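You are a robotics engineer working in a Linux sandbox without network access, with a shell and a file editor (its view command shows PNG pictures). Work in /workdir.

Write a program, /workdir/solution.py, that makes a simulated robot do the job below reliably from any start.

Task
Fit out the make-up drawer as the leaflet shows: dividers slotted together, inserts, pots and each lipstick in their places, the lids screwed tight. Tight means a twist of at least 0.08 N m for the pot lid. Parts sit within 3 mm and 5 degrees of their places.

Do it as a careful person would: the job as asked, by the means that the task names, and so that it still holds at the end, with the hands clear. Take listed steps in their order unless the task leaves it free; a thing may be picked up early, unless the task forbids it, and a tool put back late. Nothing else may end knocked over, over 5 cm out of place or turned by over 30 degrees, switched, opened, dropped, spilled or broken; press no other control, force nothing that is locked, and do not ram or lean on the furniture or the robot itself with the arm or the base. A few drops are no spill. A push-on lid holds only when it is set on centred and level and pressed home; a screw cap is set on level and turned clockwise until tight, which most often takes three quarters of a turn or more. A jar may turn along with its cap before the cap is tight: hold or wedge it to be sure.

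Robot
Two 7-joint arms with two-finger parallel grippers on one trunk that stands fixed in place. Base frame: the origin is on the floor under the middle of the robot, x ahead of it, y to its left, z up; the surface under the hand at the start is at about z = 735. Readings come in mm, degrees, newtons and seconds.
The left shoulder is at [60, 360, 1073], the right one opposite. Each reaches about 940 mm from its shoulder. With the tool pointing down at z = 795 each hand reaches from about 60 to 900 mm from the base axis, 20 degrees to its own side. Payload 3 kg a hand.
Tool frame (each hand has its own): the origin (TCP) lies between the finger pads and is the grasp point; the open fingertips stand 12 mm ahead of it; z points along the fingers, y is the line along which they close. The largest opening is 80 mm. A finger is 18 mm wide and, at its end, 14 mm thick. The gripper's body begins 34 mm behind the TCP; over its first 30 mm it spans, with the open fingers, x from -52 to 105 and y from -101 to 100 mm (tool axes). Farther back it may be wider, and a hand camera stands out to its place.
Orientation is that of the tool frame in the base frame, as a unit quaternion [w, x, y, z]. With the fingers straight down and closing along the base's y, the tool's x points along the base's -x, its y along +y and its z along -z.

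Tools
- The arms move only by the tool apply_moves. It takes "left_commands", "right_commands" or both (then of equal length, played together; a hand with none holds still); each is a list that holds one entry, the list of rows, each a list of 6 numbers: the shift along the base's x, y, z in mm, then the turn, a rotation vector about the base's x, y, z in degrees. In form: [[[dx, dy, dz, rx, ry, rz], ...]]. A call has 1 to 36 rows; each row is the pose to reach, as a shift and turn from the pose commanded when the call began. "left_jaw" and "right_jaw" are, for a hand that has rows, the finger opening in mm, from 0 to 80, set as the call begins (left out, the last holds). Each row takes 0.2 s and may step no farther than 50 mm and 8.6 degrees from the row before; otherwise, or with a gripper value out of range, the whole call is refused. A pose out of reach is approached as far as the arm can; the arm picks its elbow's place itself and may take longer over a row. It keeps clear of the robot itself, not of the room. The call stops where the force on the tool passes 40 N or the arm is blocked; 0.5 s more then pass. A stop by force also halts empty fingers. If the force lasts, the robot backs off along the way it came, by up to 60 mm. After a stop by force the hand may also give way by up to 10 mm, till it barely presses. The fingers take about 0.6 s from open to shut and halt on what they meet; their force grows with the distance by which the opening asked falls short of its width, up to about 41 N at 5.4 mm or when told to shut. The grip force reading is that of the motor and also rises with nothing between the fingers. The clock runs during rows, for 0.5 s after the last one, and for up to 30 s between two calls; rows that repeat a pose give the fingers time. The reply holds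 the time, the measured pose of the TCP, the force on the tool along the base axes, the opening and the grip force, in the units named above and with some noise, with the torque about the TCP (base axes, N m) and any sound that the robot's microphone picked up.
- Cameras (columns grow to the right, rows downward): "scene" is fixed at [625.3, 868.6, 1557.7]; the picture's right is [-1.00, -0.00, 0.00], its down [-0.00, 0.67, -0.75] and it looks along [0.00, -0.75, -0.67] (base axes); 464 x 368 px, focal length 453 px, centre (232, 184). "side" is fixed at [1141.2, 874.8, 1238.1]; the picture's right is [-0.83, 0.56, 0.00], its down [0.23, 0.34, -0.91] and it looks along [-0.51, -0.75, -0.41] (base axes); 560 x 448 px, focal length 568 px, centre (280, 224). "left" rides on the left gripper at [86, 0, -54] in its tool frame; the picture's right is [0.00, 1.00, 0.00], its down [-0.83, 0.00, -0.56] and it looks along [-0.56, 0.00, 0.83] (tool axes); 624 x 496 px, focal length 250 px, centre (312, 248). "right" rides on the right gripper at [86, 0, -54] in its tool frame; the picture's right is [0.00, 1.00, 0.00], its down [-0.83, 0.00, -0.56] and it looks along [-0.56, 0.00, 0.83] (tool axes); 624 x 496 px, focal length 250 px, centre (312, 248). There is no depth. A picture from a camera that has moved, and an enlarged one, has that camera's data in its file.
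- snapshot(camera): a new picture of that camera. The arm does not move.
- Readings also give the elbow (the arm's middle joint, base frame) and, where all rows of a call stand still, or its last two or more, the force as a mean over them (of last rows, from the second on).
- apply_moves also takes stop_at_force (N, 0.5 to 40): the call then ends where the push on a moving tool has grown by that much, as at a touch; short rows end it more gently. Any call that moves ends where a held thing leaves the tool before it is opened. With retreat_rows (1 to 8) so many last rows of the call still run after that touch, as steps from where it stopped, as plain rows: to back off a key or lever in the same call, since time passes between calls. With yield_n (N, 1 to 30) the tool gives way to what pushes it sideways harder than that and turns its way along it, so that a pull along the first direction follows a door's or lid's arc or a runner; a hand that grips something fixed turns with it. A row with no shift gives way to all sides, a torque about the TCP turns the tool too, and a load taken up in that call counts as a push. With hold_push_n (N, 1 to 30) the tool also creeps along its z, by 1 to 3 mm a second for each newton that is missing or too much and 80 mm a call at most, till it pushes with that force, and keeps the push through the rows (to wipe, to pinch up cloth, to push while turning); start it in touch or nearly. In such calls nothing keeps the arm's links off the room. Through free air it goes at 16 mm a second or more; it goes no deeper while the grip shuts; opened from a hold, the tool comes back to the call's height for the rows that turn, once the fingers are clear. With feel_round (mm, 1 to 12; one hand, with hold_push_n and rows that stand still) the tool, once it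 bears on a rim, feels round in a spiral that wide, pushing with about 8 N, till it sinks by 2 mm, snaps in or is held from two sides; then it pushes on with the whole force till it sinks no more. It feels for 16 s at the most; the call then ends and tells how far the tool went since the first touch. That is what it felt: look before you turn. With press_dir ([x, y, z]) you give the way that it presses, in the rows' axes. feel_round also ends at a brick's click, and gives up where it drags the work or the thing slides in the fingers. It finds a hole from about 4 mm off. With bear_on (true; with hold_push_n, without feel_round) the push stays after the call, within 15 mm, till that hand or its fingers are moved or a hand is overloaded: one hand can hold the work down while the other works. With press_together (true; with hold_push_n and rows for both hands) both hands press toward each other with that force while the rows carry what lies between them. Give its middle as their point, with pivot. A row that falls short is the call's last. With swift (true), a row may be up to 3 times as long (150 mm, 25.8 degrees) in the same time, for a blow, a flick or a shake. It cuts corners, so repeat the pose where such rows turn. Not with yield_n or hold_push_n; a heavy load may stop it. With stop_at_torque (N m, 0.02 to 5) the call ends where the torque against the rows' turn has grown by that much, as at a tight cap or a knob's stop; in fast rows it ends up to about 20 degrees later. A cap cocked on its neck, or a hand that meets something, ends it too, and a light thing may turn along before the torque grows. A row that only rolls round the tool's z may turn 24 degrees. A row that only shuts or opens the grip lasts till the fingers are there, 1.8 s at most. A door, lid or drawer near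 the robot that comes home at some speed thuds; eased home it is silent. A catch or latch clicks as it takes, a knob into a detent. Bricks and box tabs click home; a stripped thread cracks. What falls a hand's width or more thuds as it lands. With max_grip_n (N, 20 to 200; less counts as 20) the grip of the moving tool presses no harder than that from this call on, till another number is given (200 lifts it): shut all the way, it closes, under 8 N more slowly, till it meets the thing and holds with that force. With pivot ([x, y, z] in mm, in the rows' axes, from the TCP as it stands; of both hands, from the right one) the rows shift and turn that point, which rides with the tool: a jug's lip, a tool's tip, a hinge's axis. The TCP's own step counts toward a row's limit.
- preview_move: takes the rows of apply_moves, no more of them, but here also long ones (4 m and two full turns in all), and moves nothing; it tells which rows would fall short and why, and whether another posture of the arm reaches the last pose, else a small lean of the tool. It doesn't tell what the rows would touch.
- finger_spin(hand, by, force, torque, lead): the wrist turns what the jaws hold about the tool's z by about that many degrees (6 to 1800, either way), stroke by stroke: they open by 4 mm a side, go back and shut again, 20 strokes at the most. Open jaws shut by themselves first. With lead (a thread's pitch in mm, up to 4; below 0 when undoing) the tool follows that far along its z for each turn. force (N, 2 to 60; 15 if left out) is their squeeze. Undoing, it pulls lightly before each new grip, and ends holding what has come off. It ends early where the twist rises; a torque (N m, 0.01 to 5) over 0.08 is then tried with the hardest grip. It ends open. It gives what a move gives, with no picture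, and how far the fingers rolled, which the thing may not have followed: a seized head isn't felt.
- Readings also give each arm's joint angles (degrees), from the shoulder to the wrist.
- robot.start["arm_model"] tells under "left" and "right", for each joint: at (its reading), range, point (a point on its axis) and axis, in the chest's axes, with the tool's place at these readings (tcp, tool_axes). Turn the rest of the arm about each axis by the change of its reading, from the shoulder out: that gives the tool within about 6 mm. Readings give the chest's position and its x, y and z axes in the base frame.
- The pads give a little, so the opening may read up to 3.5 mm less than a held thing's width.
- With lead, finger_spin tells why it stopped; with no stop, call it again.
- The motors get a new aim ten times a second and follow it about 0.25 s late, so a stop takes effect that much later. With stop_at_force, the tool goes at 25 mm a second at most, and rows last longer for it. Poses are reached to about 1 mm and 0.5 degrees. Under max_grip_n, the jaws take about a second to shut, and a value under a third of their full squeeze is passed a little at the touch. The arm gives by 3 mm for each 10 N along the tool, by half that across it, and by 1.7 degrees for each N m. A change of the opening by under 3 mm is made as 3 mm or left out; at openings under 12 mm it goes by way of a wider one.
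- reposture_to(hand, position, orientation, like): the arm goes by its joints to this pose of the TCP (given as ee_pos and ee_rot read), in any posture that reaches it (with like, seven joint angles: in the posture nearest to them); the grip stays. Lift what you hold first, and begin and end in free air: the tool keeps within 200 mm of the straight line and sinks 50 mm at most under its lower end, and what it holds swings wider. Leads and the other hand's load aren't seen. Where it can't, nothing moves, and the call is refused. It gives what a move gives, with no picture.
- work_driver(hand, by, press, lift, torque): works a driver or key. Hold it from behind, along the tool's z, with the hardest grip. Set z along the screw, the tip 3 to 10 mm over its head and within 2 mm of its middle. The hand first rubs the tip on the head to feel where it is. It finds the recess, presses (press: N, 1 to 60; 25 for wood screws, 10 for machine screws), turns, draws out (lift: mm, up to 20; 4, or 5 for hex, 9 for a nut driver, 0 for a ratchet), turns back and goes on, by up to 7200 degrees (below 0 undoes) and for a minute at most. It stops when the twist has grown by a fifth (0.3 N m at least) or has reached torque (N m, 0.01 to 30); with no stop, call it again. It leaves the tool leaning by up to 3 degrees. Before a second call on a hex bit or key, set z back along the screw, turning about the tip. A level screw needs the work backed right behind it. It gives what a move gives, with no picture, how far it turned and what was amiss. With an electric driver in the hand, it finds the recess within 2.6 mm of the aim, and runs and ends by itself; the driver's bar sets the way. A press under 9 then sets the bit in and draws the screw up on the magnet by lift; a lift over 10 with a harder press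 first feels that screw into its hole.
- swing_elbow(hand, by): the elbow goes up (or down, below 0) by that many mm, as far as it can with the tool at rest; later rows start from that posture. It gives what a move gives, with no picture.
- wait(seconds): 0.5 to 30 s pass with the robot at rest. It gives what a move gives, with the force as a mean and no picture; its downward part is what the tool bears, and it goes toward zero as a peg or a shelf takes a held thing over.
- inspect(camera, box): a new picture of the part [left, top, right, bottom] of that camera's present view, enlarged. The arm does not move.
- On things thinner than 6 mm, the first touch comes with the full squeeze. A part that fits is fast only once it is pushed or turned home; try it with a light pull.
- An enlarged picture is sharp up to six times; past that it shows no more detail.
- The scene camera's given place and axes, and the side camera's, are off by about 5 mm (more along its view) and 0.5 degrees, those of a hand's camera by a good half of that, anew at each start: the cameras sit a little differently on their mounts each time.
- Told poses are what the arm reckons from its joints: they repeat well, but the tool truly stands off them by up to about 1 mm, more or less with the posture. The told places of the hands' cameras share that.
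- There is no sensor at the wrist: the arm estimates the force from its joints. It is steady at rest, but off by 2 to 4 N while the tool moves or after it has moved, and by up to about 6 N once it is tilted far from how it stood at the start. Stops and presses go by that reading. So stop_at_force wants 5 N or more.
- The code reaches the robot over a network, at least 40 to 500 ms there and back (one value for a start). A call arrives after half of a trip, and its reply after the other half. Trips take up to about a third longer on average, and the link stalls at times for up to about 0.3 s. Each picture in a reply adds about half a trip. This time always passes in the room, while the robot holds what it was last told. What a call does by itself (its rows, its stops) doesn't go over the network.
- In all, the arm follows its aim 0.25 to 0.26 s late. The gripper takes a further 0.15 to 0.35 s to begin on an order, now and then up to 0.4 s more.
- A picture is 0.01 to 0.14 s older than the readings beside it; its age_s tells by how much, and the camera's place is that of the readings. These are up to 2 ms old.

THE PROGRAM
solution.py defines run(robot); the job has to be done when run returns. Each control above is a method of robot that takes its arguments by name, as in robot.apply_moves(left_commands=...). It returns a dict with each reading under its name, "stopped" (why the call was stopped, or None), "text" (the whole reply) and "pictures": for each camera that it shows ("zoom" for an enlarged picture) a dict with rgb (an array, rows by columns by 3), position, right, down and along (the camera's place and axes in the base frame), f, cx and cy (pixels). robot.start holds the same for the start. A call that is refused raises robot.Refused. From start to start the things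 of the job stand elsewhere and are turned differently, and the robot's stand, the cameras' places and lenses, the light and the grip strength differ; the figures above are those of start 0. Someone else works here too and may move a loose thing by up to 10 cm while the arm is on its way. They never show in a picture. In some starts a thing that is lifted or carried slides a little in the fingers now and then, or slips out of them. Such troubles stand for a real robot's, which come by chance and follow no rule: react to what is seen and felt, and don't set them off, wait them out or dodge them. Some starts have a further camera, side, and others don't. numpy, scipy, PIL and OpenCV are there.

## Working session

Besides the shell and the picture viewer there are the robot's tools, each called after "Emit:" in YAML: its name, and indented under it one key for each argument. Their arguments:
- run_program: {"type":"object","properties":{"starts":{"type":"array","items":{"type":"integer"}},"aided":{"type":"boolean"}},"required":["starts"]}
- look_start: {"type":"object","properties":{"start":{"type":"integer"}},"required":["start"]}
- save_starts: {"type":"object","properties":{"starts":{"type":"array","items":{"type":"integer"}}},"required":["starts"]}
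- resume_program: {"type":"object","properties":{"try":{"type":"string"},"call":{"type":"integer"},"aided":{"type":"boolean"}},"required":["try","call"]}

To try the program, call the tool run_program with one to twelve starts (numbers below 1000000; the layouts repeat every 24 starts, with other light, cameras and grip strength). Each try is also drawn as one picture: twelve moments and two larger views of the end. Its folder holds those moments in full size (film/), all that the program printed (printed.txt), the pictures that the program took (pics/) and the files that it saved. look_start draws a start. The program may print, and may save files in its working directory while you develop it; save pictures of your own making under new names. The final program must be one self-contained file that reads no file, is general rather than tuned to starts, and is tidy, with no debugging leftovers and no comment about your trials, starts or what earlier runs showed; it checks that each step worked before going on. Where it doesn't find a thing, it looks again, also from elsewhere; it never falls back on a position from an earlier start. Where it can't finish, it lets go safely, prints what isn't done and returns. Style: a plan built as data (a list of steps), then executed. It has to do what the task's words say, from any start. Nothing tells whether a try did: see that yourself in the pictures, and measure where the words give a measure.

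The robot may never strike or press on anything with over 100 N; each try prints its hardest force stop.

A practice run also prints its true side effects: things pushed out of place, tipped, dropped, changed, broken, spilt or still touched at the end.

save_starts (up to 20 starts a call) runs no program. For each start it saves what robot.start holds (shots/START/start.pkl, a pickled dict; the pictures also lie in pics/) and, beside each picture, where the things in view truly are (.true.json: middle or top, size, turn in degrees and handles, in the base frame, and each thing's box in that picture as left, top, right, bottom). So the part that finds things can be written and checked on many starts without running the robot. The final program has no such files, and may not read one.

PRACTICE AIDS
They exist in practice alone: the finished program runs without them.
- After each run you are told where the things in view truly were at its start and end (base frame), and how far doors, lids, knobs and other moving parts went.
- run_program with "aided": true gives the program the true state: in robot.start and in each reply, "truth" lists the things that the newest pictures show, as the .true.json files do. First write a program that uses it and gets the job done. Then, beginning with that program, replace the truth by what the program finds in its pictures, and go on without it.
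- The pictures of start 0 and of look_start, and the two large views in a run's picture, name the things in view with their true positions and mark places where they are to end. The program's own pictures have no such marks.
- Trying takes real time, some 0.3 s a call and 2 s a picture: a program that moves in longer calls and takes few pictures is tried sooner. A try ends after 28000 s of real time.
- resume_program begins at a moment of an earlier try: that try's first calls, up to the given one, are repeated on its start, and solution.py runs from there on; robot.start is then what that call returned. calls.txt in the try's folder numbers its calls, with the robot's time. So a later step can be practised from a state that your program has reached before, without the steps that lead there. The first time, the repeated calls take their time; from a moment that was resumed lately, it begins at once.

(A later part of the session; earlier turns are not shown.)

Emit:
run_program:
  starts: [59,60,61,62,63,64,65,66]

```text
start 59: the program did not end by itself; ended at 2379 s after 1075 calls; force stops 14, the hardest at 40 N; side effects: none; picture: runs/073_start59/film.png
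truly, at the start (base frame, mm): make-up drawer middle [687.0, 112.0, 769.0], turned -141.0 degrees; long divider middle [911.0, 383.0, 759.0], turned -34.0 degrees; long divider middle [891.0, 354.0, 759.0], turned -34.0 degrees; short divider middle [872.0, 325.0, 759.0], turned -34.0 degrees; short divider middle [852.0, 296.0, 759.0], turned -34.0 degrees; short divider middle [833.0, 266.0, 759.0], turned -34.0 degrees; lipstick stand middle [629.0, -222.0, 755.0], turned -49.0 degrees; ring pad middle [544.0, -61.0, 755.0], turned -146.0 degrees; pin caddy middle [469.0, 26.0, 754.0], turned -139.0 degrees; red lipstick middle [637.0, -126.0, 760.0], turned 115.0 degrees; orange lipstick middle [448.0, 121.0, 760.0], turned 27.0 degrees; black lipstick middle [353.0, -5.0, 760.0], turned -128.0 degrees; blue lipstick middle [383.0, 87.0, 760.0], turned -174.0 degrees; square pot middle [313.0, 45.0, 753.0], turned 148.0 degrees; square pot middle [404.0, -48.0, 753.0], turned -129.0 degrees; square pot middle [471.0, -99.0, 753.0], turned -132.0 degrees
truly, at the end (base frame, mm): make-up drawer middle [687.0, 112.0, 769.0], turned -141.0 degrees; long divider middle [680.0, 120.0, 755.0], turned -141.0 degrees; long divider middle [721.0, 70.0, 755.0], turned 39.0 degrees; short divider middle [651.0, 55.0, 755.0], turned -51.0 degrees; short divider middle [701.0, 95.0, 755.0], turned -51.0 degrees; short divider middle [750.0, 136.0, 755.0], turned -51.0 degrees; lipstick stand middle [765.0, 67.0, 761.0], turned -140.0 degrees; ring pad middle [676.0, 75.0, 761.0], turned -141.0 degrees; pin caddy middle [685.0, 166.0, 760.0], turned -51.0 degrees; red lipstick middle [767.0, 87.0, 772.0], turned 130.0 degrees; orange lipstick middle [746.0, 69.0,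 772.0], turned 40.0 degrees; black lipstick middle [785.0, 66.0, 778.0], turned -140.0 degrees; blue lipstick middle [764.0, 49.0, 778.0], turned -140.0 degrees; square pot middle [734.0, 207.0, 759.0], turned -141.0 degrees; square pot middle [586.0, 85.0, 759.0], turned -141.0 degrees; square pot middle [815.0, 107.0, 759.0], turned -141.0 degrees
ring pad: not where it was: ring pad
back left lid: the lid has not got to its place
back left lid: the lid has not got to its place
back left lid: the lid has not got to its place
back left lid: the left arm was stopped on its way
back left lid: the lid has not got to its place
back left lid: the lid has not got to its place

start 60: the program ran to its end; ended at 2324 s after 1115 calls; force stops 0; side effects: none; picture: runs/073_start60/film.png
truly, at the start (base frame, mm): make-up drawer middle [543.0, 455.0, 769.0], turned 80.0 degrees; long divider middle [567.0, 836.0, 759.0], turned 11.0 degrees; long divider middle [573.0, 802.0, 759.0], turned 11.0 degrees; short divider middle [580.0, 767.0, 759.0], turned 11.0 degrees; short divider middle [587.0, 733.0, 759.0], turned 11.0 degrees; short divider middle [593.0, 699.0, 759.0], turned 11.0 degrees; lipstick stand middle [665.0, 230.0, 755.0], turned 143.0 degrees; ring pad middle [552.0, 246.0, 755.0], turned -90.0 degrees; pin caddy middle [463.0, 238.0, 754.0], turned -85.0 degrees; red lipstick middle [337.0, 285.0, 760.0], turned -148.0 degrees; orange lipstick middle [371.0, 103.0, 760.0], turned -83.0 degrees; black lipstick middle [412.0, 120.0, 760.0], turned -177.0 degrees; blue lipstick middle [308.0, 396.0, 760.0], turned -113.0 degrees; square pot middle [373.0, 184.0, 753.0], turned -80.0 degrees; square pot middle [468.0, 154.0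, 753.0], turned -99.0 degrees; square pot middle [544.0, 172.0, 753.0], turned -92.0 degrees
truly, at the end (base frame, mm): make-up drawer middle [544.0, 456.0, 769.0], turned 80.0 degrees; long divider middle [492.0, 465.0, 755.0], turned -100.0 degrees; long divider middle [554.0, 454.0, 755.0], turned -100.0 degrees; short divider middle [535.0, 522.0, 755.0], turned -10.0 degrees; short divider middle [523.0, 460.0, 755.0], turned -10.0 degrees; short divider middle [512.0, 397.0, 755.0], turned -10.0 degrees; lipstick stand middle [455.0, 442.0, 761.0], turned 79.0 degrees; ring pad middle [529.0, 491.0, 761.0], turned -100.0 degrees; pin caddy middle [581.0, 418.0, 760.0], turned -99.0 degrees; red lipstick middle [465.0, 426.0, 772.0], turned -100.0 degrees; orange lipstick middle [471.0, 453.0, 772.0], turned -11.0 degrees; black lipstick middle [439.0, 431.0, 778.0], turned -100.0 degrees; blue lipstick middle [444.0, 457.0, 778.0], turned -11.0 degrees; square pot middle [603.0, 542.0, 759.0], turned -11.0 degrees; square pot middle [443.0, 376.0, 759.0], turned -103.0 degrees; square pot middle [569.0, 354.0, 759.0], turned -101.0 degrees
left [] calls 1115 pics 327 time 1470 cpu 167 MB 364

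start 61: the program ran to its end; ended at 5772 s after 3774 calls; force stops 1, the hardest at 40 N; side effects: none; picture: runs/073_start61/film.png
truly, at the start (base frame, mm): make-up drawer middle [713.0, 164.0, 769.0], turned -135.0 degrees; long divider middle [925.0, 429.0, 759.0], turned -40.0 degrees; long divider middle [902.0, 403.0, 759.0], turned -40.0 degrees; short divider middle [880.0, 376.0, 759.0], turned -40.0 degrees; short divider middle [857.0, 349.0, 759.0], turned -40.0 degrees; short divider middle [835.0, 322.0, 759.0], turned -40.0 degrees; lipstick stand middle [539.0, -104.0, 755.0], turned 47.0 degrees; ring pad middle [561.0, -3.0, 755.0], turned -139.0 degrees; pin caddy middle [470.0, 104.0, 754.0], turned 160.0 degrees; red lipstick middle [500.0, 23.0, 760.0], turned -40.0 degrees; orange lipstick middle [475.0, -136.0, 760.0], turned 155.0 degrees; black lipstick middle [326.0, 18.0, 760.0], turned 78.0 degrees; blue lipstick middle [416.0, 176.0, 760.0], turned 95.0 degrees; square pot middle [383.0, 72.0, 753.0], turned -142.0 degrees; square pot middle [459.0, -34.0, 753.0], turned -139.0 degrees; square pot middle [578.0, -219.0, 753.0], turned -136.0 degrees
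truly, at the end (base frame, mm): make-up drawer middle [716.0, 165.0, 769.0], turned -135.0 degrees; long divider middle [708.0, 173.0, 755.0], turned 45.0 degrees; long divider middle [753.0, 128.0, 755.0], turned 45.0 degrees; short divider middle [686.0, 105.0, 755.0], turned -45.0 degrees; short divider middle [731.0, 150.0, 755.0], turned -45.0 degrees; short divider middle [776.0, 195.0, 755.0], turned -45.0 degrees; lipstick stand middle [797.0, 128.0, 761.0], turned -135.0 degrees; ring pad middle [709.0, 128.0, 761.0], turned -135.0 degrees; pin caddy middle [706.0, 218.0, 760.0], turned 135.0 degrees; red lipstick middle [797.0, 148.0, 772.0], turned -45.0 degrees; orange lipstick middle [778.0, 129.0, 772.0], turned -134.0 degrees; black lipstick middle [816.0, 128.0, 778.0], turned 135.0 degrees; blue lipstick middle [797.0, 109.0, 778.0], turned 135.0 degrees; square pot middle [841.0, 174.0, 759.0], turned -134.0 degrees; square pot middle [708.0, 38.0, 759.0], turned -134.0 degrees; square pot middle [751.0, 264.0, 759.0], turned -133.0 degrees
back left lid: the pot does not end up square in its cell with the lid tight
back left lid: the pot does not end up square in its cell with the lid tight
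back left lid: the pot does not end up square in its cell with the lid tight
back left lid: the pot does not end up square in its cell with the lid tight
back left lid: the pot does not end up square in its cell with the lid tight
back left lid: the pot does not end up square in its cell with the lid tight
back left lid: the pot does not end up square in its cell with the lid tight
back left lid: the pot does not end up square in its cell with the lid tight
front left lid: the pot does not end up square in its cell with the lid tight
front left lid: the pot does not end up square in its cell with the lid tight
front left lid: the pot does not end up square in its cell with the lid tight
front left lid: the pot does not end up square in its cell with the lid tight
front left lid: the pot does not end up square in its cell with the lid tight
front left lid: the pot does not end up square in its cell with the lid tight
front left lid: the pot does not end up square in its cell with the lid tight
front left lid: the pot does not end up square in its cell with the lid tight
left [18, 19, 20, 26, 27, 28] calls 3774 pics 891 time 3565 cpu 391 MB 460

start 62: the program ran to its end; ended at 2241 s after 1102 calls; force stops 0; side effects: none; picture: runs/073_start62/film.png
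truly, at the start (base frame, mm): make-up drawer middle [564.0, 485.0, 769.0], turned -90.0 degrees; long divider middle [509.0, 848.0, 759.0], turned 2.0 degrees; long divider middle [510.0, 813.0, 759.0], turned 2.0 degrees; short divider middle [511.0, 778.0, 759.0], turned 2.0 degrees; short divider middle [512.0, 743.0, 759.0], turned 2.0 degrees; short divider middle [513.0, 708.0, 759.0], turned 2.0 degrees; lipstick stand middle [610.0, 261.0, 755.0], turned -108.0 degrees; ring pad middle [718.0, 190.0, 755.0], turned -76.0 degrees; pin caddy middle [484.0, 267.0, 754.0], turned -141.0 degrees; red lipstick middle [355.0, 466.0, 760.0], turned 36.0 degrees; orange lipstick middle [382.0, 121.0, 760.0], turned -177.0 degrees; black lipstick middle [607.0, 196.0, 760.0], turned -62.0 degrees; blue lipstick middle [410.0, 294.0, 760.0], turned 107.0 degrees; square pot middle [359.0, 180.0, 753.0], turned -74.0 degrees; square pot middle [450.0, 151.0, 753.0], turned -73.0 degrees; square pot middle [543.0, 143.0, 753.0], turned -87.0 degrees
truly, at the end (base frame, mm): make-up drawer middle [568.0, 489.0, 769.0], turned -90.0 degrees; long divider middle [621.0, 489.0, 755.0], turned -90.0 degrees; long divider middle [558.0, 489.0, 755.0], turned -90.0 degrees; short divider middle [589.0, 425.0, 755.0], turned 0.0 degrees; short divider middle [589.0, 489.0, 755.0], turned 0.0 degrees; short divider middle [589.0, 552.0, 755.0], turned 0.0 degrees; lipstick stand middle [652.0, 521.0, 761.0], turned -91.0 degrees; ring pad middle [590.0, 457.0, 761.0], turned -90.0 degrees; pin caddy middle [525.0, 519.0, 760.0], turned -89.0 degrees; red lipstick middle [639.0, 535.0, 772.0], turned 0.0 degrees; orange lipstick middle [638.0, 508.0, 772.0], turned -91.0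 degrees; black lipstick middle [666.0, 535.0, 778.0], turned -1.0 degrees; blue lipstick middle [666.0, 507.0, 778.0], turned 179.0 degrees; square pot middle [525.0, 393.0, 759.0], turned -1.0 degrees; square pot middle [653.0, 584.0, 759.0], turned -2.0 degrees; square pot middle [523.0, 583.0, 759.0], turned -1.0 degrees
left [] calls 1102 pics 329 time 1450 cpu 170 MB 366

start 63: the program ran to its end; ended at 2376 s after 1229 calls; force stops 0; side effects: none; picture: runs/073_start63/film.png
truly, at the start (base frame, mm): make-up drawer middle [689.0, 32.0, 769.0], turned -128.0 degrees; long divider middle [902.0, 310.0, 759.0], turned -52.0 degrees; long divider middle [874.0, 288.0, 759.0], turned -52.0 degrees; short divider middle [846.0, 267.0, 759.0], turned -52.0 degrees; short divider middle [819.0, 245.0, 759.0], turned -52.0 degrees; short divider middle [791.0, 224.0, 759.0], turned -52.0 degrees; lipstick stand middle [705.0, -227.0, 755.0], turned -146.0 degrees; ring pad middle [529.0, -114.0, 755.0], turned -138.0 degrees; pin caddy middle [570.0, -209.0, 754.0], turned -163.0 degrees; red lipstick middle [383.0, 59.0, 760.0], turned 155.0 degrees; orange lipstick middle [421.0, -12.0, 760.0], turned -3.0 degrees; black lipstick middle [380.0, 6.0, 760.0], turned 82.0 degrees; blue lipstick middle [459.0, 98.0, 760.0], turned 67.0 degrees; square pot middle [306.0, -30.0, 753.0], turned 102.0 degrees; square pot middle [418.0, -98.0, 753.0], turned -149.0 degrees; square pot middle [469.0, -167.0, 753.0], turned -146.0 degrees
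truly, at the end (base frame, mm): make-up drawer middle [693.0, 35.0, 769.0], turned -128.0 degrees; long divider middle [685.0, 42.0, 755.0], turned -128.0 degrees; long divider middle [735.0, 3.0, 755.0], turned -128.0 degrees; short divider middle [671.0, -28.0, 755.0], turned -38.0 degrees; short divider middle [749.0, 72.0, 755.0], turned -38.0 degrees; short divider middle [710.0, 22.0, 755.0], turned -38.0 degrees; lipstick stand middle [778.0, 9.0, 761.0], turned -128.0 degrees; ring pad middle [690.0, -3.0, 761.0], turned -128.0 degrees; pin caddy middle [677.0, 86.0, 760.0], turned -128.0 degrees; red lipstick middle [776.0, 28.0, 772.0], turned 145.0 degrees; orange lipstick middle [759.0, 7.0, 772.0], turned 52.0 degrees; black lipstick middle [798.0, 11.0, 778.0], turned 140.0 degrees; blue lipstick middle [780.0, -9.0, 778.0], turned 52.0 degrees; square pot middle [818.0, 58.0, 759.0], turned 141.0 degrees; square pot middle [717.0, 136.0, 759.0], turned -129.0 degrees; square pot middle [599.0, -14.0, 759.0], turned -130.0 degrees
lipstick stand: something slipped out of the right hand
left [] calls 1229 pics 362 time 1541 cpu 189 MB 381

start 64: the program ran to its end; ended at 2502 s after 1341 calls; force stops 0; side effects: none; picture: runs/073_start64/film.png
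truly, at the start (base frame, mm): make-up drawer middle [704.0, 47.0, 769.0], turned -133.0 degrees; long divider middle [893.0, 328.0, 759.0], turned -40.0 degrees; long divider middle [871.0, 301.0, 759.0], turned -40.0 degrees; short divider middle [848.0, 274.0, 759.0], turned -40.0 degrees; short divider middle [826.0, 247.0, 759.0], turned -40.0 degrees; short divider middle [803.0, 221.0, 759.0], turned -40.0 degrees; lipstick stand middle [621.0, -184.0, 755.0], turned -45.0 degrees; ring pad middle [539.0, -69.0, 755.0], turned -130.0 degrees; pin caddy middle [446.0, -17.0, 754.0], turned 122.0 degrees; red lipstick middle [603.0, 188.0, 760.0], turned -94.0 degrees; orange lipstick middle [481.0, -147.0, 760.0], turned -40.0 degrees; black lipstick middle [378.0, -127.0, 760.0], turned -4.0 degrees; blue lipstick middle [400.0, 36.0, 760.0], turned -83.0 degrees; square pot middle [305.0, -48.0, 753.0], turned -126.0 degrees; square pot middle [521.0, -235.0, 753.0], turned 60.0 degrees; square pot middle [423.0, -182.0, 753.0], turned -138.0 degrees
truly, at the end (base frame, mm): make-up drawer middle [705.0, 49.0, 769.0], turned -133.0 degrees; long divider middle [698.0, 56.0, 755.0], turned -133.0 degrees; long divider middle [744.0, 12.0, 755.0], turned 46.0 degrees; short divider middle [677.0, -12.0, 755.0], turned -43.0 degrees; short divider middle [721.0, 34.0, 755.0], turned -43.0 degrees; short divider middle [765.0, 81.0, 755.0], turned -43.0 degrees; lipstick stand middle [789.0, 14.0, 761.0], turned -134.0 degrees; ring pad middle [699.0, 11.0, 761.0], turned -133.0 degrees; pin caddy middle [695.0, 101.0, 760.0], turned 137.0 degrees; red lipstick middle [789.0, 33.0, 772.0], turned -136.0 degrees; orange lipstick middle [770.0, 13.0,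 772.0], turned -44.0 degrees; black lipstick middle [808.0, 14.0, 778.0], turned 45.0 degrees; blue lipstick middle [789.0, -5.0, 778.0], turned -135.0 degrees; square pot middle [607.0, 9.0, 759.0], turned -136.0 degrees; square pot middle [739.0, 148.0, 759.0], turned 136.0 degrees; square pot middle [831.0, 60.0, 759.0], turned -135.0 degrees
front left pot: something slipped out of the left hand
front left pot: something slipped out of the left hand
left [] calls 1341 pics 383 time 1609 cpu 207 MB 428

start 65: the program ran to its end; ended at 1885 s after 1120 calls; force stops 0; side effects: none; picture: runs/073_start65/film.png
truly, at the start (base frame, mm): make-up drawer middle [670.0, 76.0, 769.0], turned -134.0 degrees; long divider middle [900.0, 326.0, 759.0], turned -30.0 degrees; long divider middle [882.0, 295.0, 759.0], turned -30.0 degrees; short divider middle [865.0, 265.0, 759.0], turned -30.0 degrees; short divider middle [848.0, 235.0, 759.0], turned -30.0 degrees; short divider middle [831.0, 204.0, 759.0], turned -30.0 degrees; lipstick stand middle [641.0, -328.0, 755.0], turned 55.0 degrees; ring pad middle [547.0, -98.0, 755.0], turned -107.0 degrees; pin caddy middle [478.0, -30.0, 754.0], turned 8.0 degrees; red lipstick middle [702.0, -139.0, 760.0], turned 173.0 degrees; orange lipstick middle [319.0, -128.0, 760.0], turned -53.0 degrees; black lipstick middle [413.0, 23.0, 760.0], turned 44.0 degrees; blue lipstick middle [364.0, 34.0, 760.0], turned -78.0 degrees; square pot middle [342.0, -45.0, 753.0], turned -155.0 degrees; square pot middle [401.0, -118.0, 753.0], turned 44.0 degrees; square pot middle [460.0, -165.0, 753.0], turned -137.0 degrees
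truly, at the end (base frame, mm): make-up drawer middle [676.0, 80.0, 769.0], turned -134.0 degrees; long divider middle [669.0, 88.0, 755.0], turned -134.0 degrees; long divider middle [714.0, 43.0, 755.0], turned -134.0 degrees; short divider middle [647.0, 20.0, 755.0], turned -44.0 degrees; short divider middle [691.0, 65.0, 755.0], turned -44.0 degrees; short divider middle [736.0, 111.0, 755.0], turned -44.0 degrees; lipstick stand middle [758.0, 43.0, 761.0], turned -136.0 degrees; ring pad middle [669.0, 43.0, 761.0], turned -135.0 degrees; pin caddy middle [667.0, 133.0, 760.0], turned 46.0 degrees; red lipstick middle [758.0, 62.0, 772.0], turned -136.0 degrees; orange lipstick middle [739.0, 44.0, 772.0], turned -46.0 degrees; black lipstick middle [778.0, 43.0, 778.0], turned 44.0 degrees; blue lipstick middle [758.0, 24.0, 778.0], turned -46.0 degrees; square pot middle [802.0, 89.0, 759.0], turned -136.0 degrees; square pot middle [710.0, 179.0, 759.0], turned 44.0 degrees; square pot middle [669.0, -48.0, 759.0], turned -137.0 degrees
left [] calls 1120 pics 331 time 1385 cpu 177 MB 373

start 66: the program ran to its end; ended at 6355 s after 4240 calls; force stops 0; side effects: none; picture: runs/073_start66/film.png
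truly, at the start (base frame, mm): make-up drawer middle [535.0, 414.0, 769.0], turned -95.0 degrees; long divider middle [516.0, 789.0, 759.0], turned -3.0 degrees; long divider middle [514.0, 754.0, 759.0], turned -3.0 degrees; short divider middle [512.0, 719.0, 759.0], turned -3.0 degrees; short divider middle [510.0, 684.0, 759.0], turned -3.0 degrees; short divider middle [508.0, 649.0, 759.0], turned -3.0 degrees; lipstick stand middle [618.0, 204.0, 755.0], turned -87.0 degrees; ring pad middle [645.0, 109.0, 755.0], turned 146.0 degrees; pin caddy middle [530.0, 207.0, 754.0], turned -91.0 degrees; red lipstick middle [705.0, 177.0, 760.0], turned 57.0 degrees; orange lipstick middle [376.0, 216.0, 760.0], turned -88.0 degrees; black lipstick middle [345.0, 178.0, 760.0], turned 30.0 degrees; blue lipstick middle [360.0, 52.0, 760.0], turned 129.0 degrees; square pot middle [346.0, 114.0, 753.0], turned -171.0 degrees; square pot middle [427.0, 77.0, 753.0], turned -85.0 degrees; square pot middle [520.0, 116.0, 753.0], turned -68.0 degrees
truly, at the end (base frame, mm): make-up drawer middle [535.0, 418.0, 769.0], turned -96.0 degrees; long divider middle [589.0, 413.0, 755.0], turned -95.0 degrees; long divider middle [525.0, 419.0, 755.0], turned -96.0 degrees; short divider middle [551.0, 353.0, 755.0], turned -6.0 degrees; short divider middle [557.0, 416.0, 755.0], turned -5.0 degrees; short divider middle [563.0, 479.0, 755.0], turned -6.0 degrees; lipstick stand middle [622.0, 441.0, 761.0], turned -96.0 degrees; ring pad middle [554.0, 384.0, 761.0], turned 85.0 degrees; pin caddy middle [495.0, 452.0, 760.0], turned -95.0 degrees; red lipstick middle [610.0, 456.0, 772.0], turned 83.0 degrees; orange lipstick middle [607.0, 428.0, 772.0], turned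 -5.0 degrees; black lipstick middle [637.0, 453.0, 778.0], turned 84.0 degrees; blue lipstick middle [634.0, 426.0, 778.0], turned 175.0 degrees; square pot middle [502.0, 516.0, 759.0], turned -94.0 degrees; square pot middle [609.0, 314.0, 759.0], turned -94.0 degrees; square pot middle [629.0, 505.0, 759.0], turned -6.0 degrees
black lipstick: something slipped out of the left hand
front right pot: something slipped out of the left hand
back left lid: the pot does not end up square in its cell with the lid tight
back left lid: the pot does not end up square in its cell with the lid tight
back left lid: the pot does not end up square in its cell with the lid tight
back left lid: the pot does not end up square in its cell with the lid tight
back left lid: the pot does not end up square in its cell with the lid tight
back left lid: the pot does not end up square in its cell with the lid tight
back right lid: the pot does not end up square in its cell with the lid tight
back right lid: the pot does not end up square in its cell with the lid tight
back right lid: the pot does not end up square in its cell with the lid tight
back right lid: the pot does not end up square in its cell with the lid tight
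back right lid: the pot does not end up square in its cell with the lid tight
front left lid: the pot does not end up square in its cell with the lid tight
front left lid: the pot does not end up square in its cell with the lid tight
front left lid: the pot does not end up square in its cell with the lid tight
front left lid: the pot does not end up square in its cell with the lid tight
front left lid: the pot does not end up square in its cell with the lid tight
front left lid: the pot does not end up square in its cell with the lid tight
front left lid: the pot does not end up square in its cell with the lid tight
front left lid: the pot does not end up square in its cell with the lid tight
left [26, 27, 28] calls 4240 pics 988 time 3845 cpu 448 MB 484
```

```bash
cd /workdir; ls; ls runs | tail -12; cat rep.sh; cat sq.sh
```

```text
dev.py
dims.py
exp.py
explib.py
fitlib.py
m1.py
m2.py
mk.py
mkpic.py
mkres.py
mont.py
ortho.py
pics
rep.sh
runs
shots
show.py
solution.py
sq.sh
src
start0
sub.py
t1.py
t10.py
t11.py
t12.py
t13.py
t14.py
t15.py
t16.py
t2.py
t20.py
t21.py
t22.py
t23.py
t24.py
t24b.py
t25.py
t26.py
t27.py
t28.py
t29.py
t3.py
t30.py
t31.py
t32.py
t33.py
t34.py
t35.py
t36.py
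t37.py
t38.py
t39.py
t4.py
t40.py
t41.py
t42.py
t43.py
t44.py
t45.py
t46.py
t47.py
t48.py
t49.py
t5.py
t50.py
t51.py
t52.py
t53.py
t54.py
t55.py
t56.py
t6.py
t7.py
t8.py
t9.py
tmp
truth.py
x_a.py
x_b.py
x_c.py
x_cam.py
x_d.py
x_dev.py
x_div.py
x_drop.py
x_e.py
x_f.py
x_g.py
x_h.py
x_hold.py
x_i.py
x_q.py
x_run.py
x_slip.py
x_survey.py
x_t.py
x_trace.py
069_start54
070_start54
071_start54
072_start54
073_start59
073_start60
073_start61
073_start62
073_start63
073_start64
073_start65
073_start66
#!/bin/bash
# rep.sh RUNPREFIX: short report of each log
for d in runs/$1_start*; do echo "== $d $(grep -c RETRY $d/log.txt) retries, $(grep -c SLID $d/log.txt) slid"; grep -E "TROUBLE|UNWIND|LET GO|\] sought|chain|stopped|TEXT|Trace|Error|relay|nudge" $d/log.txt | sed 's/; the commanded pose.*//; s/(the readings.*//; s/ in rack.*//' | cut -c1-${2:-150} | head -${3:-30}; done
#!/bin/bash
grep -E "PHASE|\] pot |rub|TEXT|sound|Trace|Error|TROUBLE|stopped" $1/log.txt | cut -d' ' -f2- | sed 's/\[ */[/' | tr -d '[]' | awk '$1=="pot"{printf "(%s %s %s) ",$2,$3,$7; next} $1=="rub"{printf "<p%s %.0f@%s> ",$3,$4,$5; next} {print "\n" substr($0,1,110)}' | grep -v '^$'
```

```bash
cd /workdir; wc -l src/*; cat src/h_job.py
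```

```text
    41 src/0_head.py
   217 src/a_geom.py
   188 src/b_shapes.py
   209 src/c_vision.py
   104 src/d_detect.py
   177 src/d_locate.py
   177 src/e_arm.py
   347 src/f_scene.py
   386 src/g_handle.py
   120 src/g_pass.py
   379 src/h_job.py
    58 src/i_plan.py
  2403 total


# ---------------------------------------------------------------- the job

GENTLE_PUSH, LIGHT_PUSH, FIRM_PUSH, PRESS_OPENING = 6, 10, 24, 20
SAG = 0.06  # how far a push drives the hand away from its shoulder, in mm per newton


class Job(Passer):
    """Carries out the steps of the plan. parts holds the things that are in their places, by name."""

    def __init__(self, robot):
        super().__init__(robot)
        self.parts, self.seats, self.done = {}, {}, set()

    def survey_table(self, step):
        self.take_stock()
        self.parts[step.part] = self.drawer

    def place_of(self, step):
        return step.place._replace(host=self.parts[step.place.host])

    def undo(self, part, why):
        """Count a part as not in its place after all, so that its steps come up again."""
        del self.parts[part]
        self.done = {(action, name) for action, name in self.done if name != part}
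        raise Trouble(why)

    # ---- bringing things within reach

    def rack_room(self, pose):
        """How near the rack and its dividers would come to other things at a pose."""
        riders = self.riders(self.rack)
        points = apply(pose, np.vstack([apply(t.local, t.shape.points) for t in riders] + [self.rack.shape.points]))
        return self.clearance(np.c_[points[:, :2], np.full(len(points), TABLE + 10)], self.rack, *riders)

    def rack_path(self, kind, place):
        """The small slide and turn of the rack that best brings its dividers of a kind within reach, or None."""
        start, options = self.rack.pose, []
        for shift, turn in [(0, 0), *itertools.product(range(-40, 41, 8), range(-24, 25, 8))]:
            path = [start @ frame(0, share * shift, 0, share * turn) for share in np.linspace(0.1, 1, 10)]
            near_home = apart(path[-1], self.rack_home) < 42 and abs(yaw_of(inv(self.rack_home) @ path[-1])) < 25
            if not options or near_home and min(map(self.rack_room, path[1::2])) > 3:
                self.rack.pose = path[-1]
                cost = max(self.effort(t, t.pose, place) for t in self.riders(self.rack) if t.kind is kind)
                options.append((cost + abs(shift) / 40 + abs(turn) / 24 + 1, path) if options else (cost, None))
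                self.rack.pose = start
        return min(options, key=itemgetter(0))[1]

    def shift_rack(self, path):
        """Move the rack along a path, holding it by a divider."""
        start, riders = self.rack.pose, self.riders(self.rack)
        log('shift rack', untwist(inv(start) @ path[-1]))
        handle = min(riders, key=lambda t: self.effort(t, t.pose, None))
        takings = []
        for cost, way in self.takings(handle, handle.pose, top_grips(handle.shape, handle.kind.hold)):
            tools = [pose @ handle.local @ way.grip.pose for pose in path]
            room = self.clearance(np.vstack([apply(tool, hand_points(13)) for tool in tools]), self.rack, *riders)
            if room > 3:
                takings.append((cost + way.arm.strain_below(tools[-1]) + max(0, 8 - room), way))
        way = self.choose(handle, None, takings)
        if way is None:
            raise Trouble('the rack is out of reach')
        self.grasp(handle, way)
        arm, grip = way.arm, inv(start) @ way.arm.pose
        arm.play([pose @ grip for pose in path + path[-1:]], stop_at_force=15)
        self.rack.pose = levelled(arm.pose @ inv(grip), TABLE)
        arm.jaws(way.opening)
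        arm.go(raised(arm.pose, 90), 15)
        self.sight_host(arm, self.rack, [arm.look()])

    def rests(self, thing):
        """Places to set a thing aside: free slots for a divider, else spots on the table with room for the fingers."""
        if thing.kind in DIVIDERS:
            return [Place(self.rack, frame(0, y, RACK_FLOOR), RACK_RIBS, (0, 5.4)) for y in self.free_slots(thing)]
        points = ground(self.drawer.pose[:3, 3], 500, 20, TABLE).reshape(-1, 3)
        outlines = [t.outline for t in self.things if t is not thing and t.carrier is None]
        free = [(x, y) for x, y, _ in points if gap(square(1, x, y), self.table) < -30
                and min(gap(disc(50) + [x, y], outline) for outline in outlines) > 0]
        return [Place(None, frame(x, y, TABLE, yaw), TABLE) for x, y in free for yaw in (0, 45)]

    def relay(self, thing, place):
        """Set an upright thing down where another grip or arm can take it on to its place. Tells whether it did."""
        rests = self.rests(thing) if tilt_of(thing.pose) < 20 and self.effort(thing, thing.pose, None) < np.inf else []
        costs = [self.effort(thing, thing.pose, rest) + self.effort(thing, frame_of(rest.host) @ rest.pose, place)
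                 for rest in rests]
        for k in np.argsort(costs)[:5]:
            if costs[k] < np.inf and (way := self.choose(thing, rests[k])):
                log('relay to', rests[k].pose[:2, 3], costs[k], len(rests))
                self.pick(thing, way)
                self.put(thing, rests[k], way)
                return True
        return False

    def turn_over(self, thing, place):
        """Pass a thing from hand to hand into a grip from above, and put it in place or aside. Tells whether it did."""
        ways = self.chain(thing, place)
        if ways:
            self.pick(thing, ways[0])
            for way in ways[1:]:
                self.hand_over(thing, way)
            if onward := self.onward(thing, thing.way, place):
                self.put(thing, place, onward[1])
            else:
                self.set_aside(thing)
        return bool(ways)

    def draw_out(self, thing):
        """Drag a thing that the fingers cannot get around into the open, with the fingertips pressed on top of it."""
        skin, middle = apply(raised(thing.pose, 1), thing.shape.skin[0]), apply(thing.pose, thing.shape.middle)
        lengthwise = frame(yaw=bearing(thing.pose[:, thing.shape.size.argmax()]))
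        spots = [(middle + lengthwise[:3, 0] * share * thing.shape.size.max())[:2] for share in (0, -0.2, 0.2)]
        patches = [skin[norm(skin[:, :2] - spot, axis=1) < 16, 2] for spot in spots]
        tops = [(*spot, patch.max() - 1) for spot, patch in zip(spots, patches) if len(patch)]
        shifts = [apply(lengthwise, [x, y, 0]) for distance in (25, 45, 70) for x, y in disc(distance, 12)]
        room = min(self.clearance(skin, thing), 0) - 0.5
        shifts.sort(key=lambda shift: norm(shift) + gap(square(1, *(middle + shift)[:2]), self.table) / 4)
        for shift in shifts:
            end, swept = frame(*shift) @ thing.pose, np.vstack(skin + np.linspace(0, shift, 25)[:, None])
            helps = self.clearance(swept, thing) > room and any(self.first_grips(thing, end))
            if helps and (press := self.reach_down(tops, thing, shift)):
                log('nudge', thing.kind.name, shift)
                arm, tool = press
                self.travel(arm, raised(tool, 40), 0)
                self.touch(arm, tool, above=10)
                self.rub(arm, middle[:2], (middle + shift)[:2], 0, GENTLE_PUSH)
                thing.pose, thing.failed_grips = end, []
                self.forget(thing)
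                return
        raise Trouble(f'the fingers cannot get at the {thing.kind.name}')

    # ---- putting things in

    def supply(self, kind, place):
        """The thing of a kind, not yet used, to take for a place: one that is in the way, else the easiest to carry."""
        self.seek_missing()
        for _ in range(2):
            spare = [t for t in self.things if t.kind is kind and t not in self.parts.values()]
            if spare:
                return min(spare, key=lambda t: len(spare) > 1 and (
                    not self.lies_in(t, place), t.tries // 3, not self.in_the_way(t), self.effort(t, t.pose, place),
                    t.carrier is not None))
            if not self.seek_everywhere(kind):
                raise Trouble(f'no {kind.name} is to be found')

    def in_the_way(self, thing):
        """Whether a loose thing lies in the drawer or across the dividers in the rack, and can be taken from there."""
        below = (self.drawer, *self.riders(self.rack)) * (thing.carrier is None)
        return any(gap(thing.outline, t.outline) < -4 for t in below) and any(self.first_grips(thing, thing.pose))

    def lies_in(self, thing, place):
        """Whether a thing has got into a place, if not all the way."""
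        goal = frame_of(place.host) @ place.pose
        off = untwist(inv(nearest_twin(goal, thing.pose, thing.kind.period)) @ thing.pose)
        return norm(off[:2]) < 4 and norm(off[3:]) < 8 and off[2] < max(3, 0.6 * (place.mouth - place.pose[2, 3]))

    def carry(self, thing, place):
        """Bring a thing to its place, or at least to where it is easier to take."""
        thing.tries += 1
        if thing.carrier is self.rack and self.effort(thing, thing.pose, place) > 9:
            if path := self.rack_path(thing.kind, place):
                self.shift_rack(path)
        if thing.carrier is None and len(thing.failed_grips) > 3:
            self.draw_out(thing)
        elif way := self.choose(thing, place):
            self.pick(thing, way)
            self.put(thing, place, way)
        elif not self.relay(thing, place) and not self.turn_over(thing, place):
            self.draw_out(thing)

    def press_home(self, divider, seat):
        """Push a divider down into its grooves and notches, and feel that it is down."""
        before = self.drawer.pose
        press = self.reach_down(apply(before @ seat, [[0, 0, DIVIDER_HEIGHT]]), divider)
        if press is None:
            raise Trouble(f'the fingertips cannot get at the {divider.kind.name}')
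        arm, tool = press
        self.travel(arm, raised(tool, 55), 0)
        self.sight_host(arm, self.drawer, [arm.look()])
        tool = self.drawer.pose @ inv(before) @ tool
        high = self.touch(arm, tool, 12, 55)
        log('pressed', high)
        if 1.5 <= high < 19:
            high = self.touch(arm, tool, 25, high + 5)
            log('pressed', high)
        arm.go(raised(tool, 55), 15)
        if high >= 1.5:
            self.lose(divider)

    def confirm(self, thing, place):
        """See that a thing sits in its place."""
        seat = nearest_twin(place.host.pose @ place.pose, thing.pose, thing.kind.period)
        arm = min(self.arms, key=lambda arm: norm(arm.pose[:3, 3] - seat[:3, 3]))
        thing.hand_to(place.host)
        thing.pose = seat
        if norm(arm.pose[:3, 3] - seat[:3, 3]) > 120:
            arm = self.nearest_arm(seat[:3, 3])
            self.glance(arm, seat[:3, 3], TABLE + 130)
        views = [arm.look(), arm.look(thing.corners)]
        self.sight_host(arm, self.drawer, views)
        spans = [0, 0, 0, 0, 0, 0] if thing.kind in DIVIDERS else [3, 3, 0, 0, 0, 4]
        found = fit(thing.shape, thing.pose, views, [2, 2, 0.7, 0.3, 0.3, 3], spans, others=self.bodies(thing))
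        log('check', thing.kind.name, untwist(inv(thing.pose) @ found.pose), found.score, found.count)
        if found.score < 0.55:
            self.lose(thing)

    def fit_in(self, step):
        place = self.place_of(step)
        for _ in range(4):
            thing = self.supply(step.kind, place)
            if self.lies_in(thing, place):
                break
            self.carry(thing, place)
        else:
            raise Trouble(f'the {thing.kind.name} has not got to its place')
        if thing.kind in DIVIDERS:
            self.press_home(thing, place.pose)
        self.confirm(thing, place)
        self.parts[step.part], self.seats[step.part] = thing, place.pose

    # ---- screwing lids tight

    def stroke_for(self, lid):
        """The length, the arm, the first heading and the pitch of a long clockwise stroke on top of a lid."""
        top, best = np.r_[lid.pose[:2, 3], TABLE + FLOOR + LID_SEATED + LID_HEIGHT], (0, None)
        skin, arms = hand_points(PRESS_OPENING), sorted(self.arms, key=lambda arm: arm.pose[2, 3] > HIGH)
        for pitch, arm in itertools.product((0, 7, -7, 14, -14, 17, 20), arms):
            headings = bearing(top - arm.shoulder) + np.sort(arm.sign * np.arange(*arm.roll_range, 8))[::-1]
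            tools = [pressing(top, heading, pitch) for heading in headings]
            free = [arm.strain_below(tool) < np.inf and self.clearance(apply(tool, skin), lid, lid.carrier) > -0.5
                    for tool in tools]
            for ok, group in itertools.groupby(zip(headings, free), key=itemgetter(1)):
                arc = [heading for heading, _ in group]
                if ok and arc[0] - arc[-1] - 8 > best[0]:
                    best = (min(arc[0] - arc[-1] - 8, 280), arm, arc[0] - 4, pitch)
            if best[0] >= 70:
                break
        if best[0] < 24:
            raise Trouble('the lid is out of reach')
        return best

    def over_lid(self, step, whole=False):
        """Hover over a lid and see where its pot stands. Gives the arm, its pose on the lid and the room to turn."""
        lid = self.parts[step.part]
        pot = lid.carrier
        length, arm, heading, pitch = self.stroke_for(lid)
        heading -= 0 if whole else min(length / 2 - 12, 40)
        self.travel(arm, raised(pressing(apply(lid.pose, [0, 0, LID_HEIGHT]), heading, pitch), 28), PRESS_OPENING)
        self.sight_host(arm, self.drawer, [arm.look()])
        views = [arm.look(np.vstack([pot.corners, lid.corners]))]
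        found = fit(pot.shape.plus(lid.shape, lid.local), levelled(pot.pose, TABLE + FLOOR), views,
                    [2, 2, 0.3, 0, 0, 3], [5, 5, 0, 0, 0, 7], others=self.bodies(lid, pot))
        log('pot', untwist(inv(self.drawer.pose @ step.place.pose) @ nearest_twin(found.pose, self.drawer.pose, 90)), found.score, found.count)
        if found.score < 0.35:
            raise Trouble('the lid is not to be seen on its pot')
        pot.pose = found.pose
        return arm, pressing(apply(lid.pose, [0, 0, LID_HEIGHT]), heading, pitch), length

    def turn_lid(self, step, arm, turn, push):
        """Turn a lid under the touching fingertips, holding its pot to the middle of the cell."""
        centre, seat = self.parts[step.part].pose[:2, 3], (self.drawer.pose @ step.place.pose)[:2, 3]
        outward = centre - arm.shoulder[:2]
        self.rub(arm, centre, seat - SAG * push * outward / norm(outward), turn, push)

    def screw_down(self, step):
        """Turn a lid clockwise under a light push until it sinks no further."""
        lid, heights, total, push = self.parts[step.part], [], 0, LIGHT_PUSH
        while push < FIRM_PUSH and total < 2500:
            arm, tool, length = self.over_lid(step, whole=True)
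            height = lid.local[2, 3] + self.touch(arm, tool)
            log('height', total, height)
            earlier = [before for turned, before in heights if turned <= total - 250]
            heights.append((total, height))
            lid.local = frame(z=max(height - length * THREAD / 360, LID_SEATED))
            if earlier and earlier[-1] - height < 0.55:
                if height < LID_SEATED + 1.5:
                    arm.go(raised(arm.pose, 30), 10)
                    return
                push, heights = push + 6, heights[-1:]
            self.turn_lid(step, arm, -length, push)
            total += length
        self.undo(step.part, 'the lid does not take the thread')

    def tighten(self, step):
        """Wind a seated lid up in short strokes under a firm push: the fingertips slip only when it is tight."""
        for _ in range(3):
            arm, tool, _ = self.over_lid(step)
            self.touch(arm, tool)
            self.turn_lid(step, arm, -22, FIRM_PUSH)

    def square_up(self, step):
        """Bring a closed pot, which the tightening has wedged askew, back to the middle of its cell.

        A gentle push turns it back a little too far, so that the last turn is a firm clockwise one.
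        That the pot follows this turn against the friction of the floor shows that the lid is tight."""
        pot, tight, before = self.parts[step.part].carrier, False, -np.inf
        for _ in range(10):
            arm, tool, _ = self.over_lid(step)
            goal = nearest_twin(self.drawer.pose @ step.place.pose, pot.pose, 90)
            skew = yaw_of(inv(goal) @ pot.pose)
            tight = abs(skew) < 3 and (tight or skew < before - 1.2)
            if tight and apart(goal, pot.pose) < 1.6:
                return
            self.touch(arm, tool)
            if not tight and skew > 1:
                self.turn_lid(step, arm, -skew - 1.5, FIRM_PUSH)
                before = skew
            else:
                self.turn_lid(step, arm, 0 if tight else 9 - skew, GENTLE_PUSH)
                before = -np.inf
        self.done -= {(Job.screw_down, step.part), (Job.tighten, step.part)}
        raise Trouble('the pot does not end up square in its cell with the lid tight')

    def look_over(self, step):
        """See once more that all the parts sit in their places, and bring up the steps again for those that do not."""
        middle = self.drawer.pose[:3, 3]
        arm = self.nearest_arm(middle)
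        views = [v for turn in (-70, 0, 70) for v in self.glance(arm, middle, TABLE + 150, turn, self.drawer.corners)]
        self.sight_host(arm, self.drawer, views)
        for part, thing in list(self.parts.items())[1:]:
            found = refit(thing.shape, thing.pose, views, self.bodies(thing), 3)
            seat = nearest_twin(thing.carrier.pose @ self.seats[part], found.pose, thing.kind.period)
            log('FINAL', part, untwist(inv(seat) @ found.pose)[[0, 1, 5]], round(float(found.score), 2), found.count, untwist(inv(found.pose) @ fit(thing.shape, found.pose, views, [2, 2, 2, 1, 1, 2], others=self.bodies(thing)).pose)[2:5])
            if found.score > 0.5 and self.riders(thing):
                thing.pose = found.pose
            if found.count > 60 and found.score < 0.3 and not self.riders(thing):
                self.forget(thing)
                self.undo(part, f'the {part} is not in its place')
            askew = apart(seat, found.pose) > 2.3 or abs(yaw_of(inv(seat) @ found.pose)) > 4
            if thing.kind is POT and found.score > 0.5 and askew:
                self.done -= {(Job.square_up, name) for name, lid in self.parts.items() if lid.carrier is thing}

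    # ---- the frame around the steps

    def set_aside(self, thing):
        """Put a held thing down at the nearest resting place."""
        rests = sorted(self.rests(thing), key=lambda rest: apart(frame_of(rest.host) @ rest.pose, thing.pose))
        for rest in rests[:40]:
            if onward := self.onward(thing, thing.way, rest):
                self.put(thing, rest, onward[1])
                return

    def set_down(self, arm, thing):
        """Put down what a hand still holds: at a resting place, else where it was taken up, else on what is below."""
        for _ in range(3):
            with suppress(Trouble, self.robot.Refused):
                if thing.carrier is arm and arm.jaws(0) > 1.5:
                    self.set_aside(thing)
        if thing.carrier is arm:
            with suppress(Trouble, self.robot.Refused):
                if arm.width > 1.5 and thing.origin[0] is arm:
                    self.travel(arm, raised(thing.origin[1], 25))
                if arm.width > 1.5:
                    arm.feel(raised(arm.pose, TABLE - 3 - thing.corners[:, 2].min()))
            log('LET GO', thing.kind.name, thing.pose[:3, 3] - [0, 0, TABLE])
            self.forget(thing)
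            arm.jaws(max(thing.way.grip.width + 6, 13))

    def clear_hands(self):
        """Set down whatever the hands still hold, and raise them."""
        for arm in self.arms:
            with suppress(Trouble, self.robot.Refused):
                if thing := self.load(arm):
                    self.set_down(arm, thing)
            with suppress(Trouble, self.robot.Refused):
                if arm.pose[2, 3] < TABLE + 140:
                    arm.play(arm.line(arm.pose, at_height(arm.pose, TABLE + 150), 12))

    def attempt(self, step, again):
        """Try a step once. Whatever goes wrong, it is reported and the hands are left free for the next try."""
        try:
            if again and self.parts:
                self.check_drawer()
            step.action(self, step)
            self.done.add((step.action, step.part))
        except Exception as trouble:
            print(f'{step.part}: {trouble}')
            log('TROUBLE', step.part, trouble if isinstance(trouble, Trouble) else traceback.format_exc())
            self.clear_hands()
```

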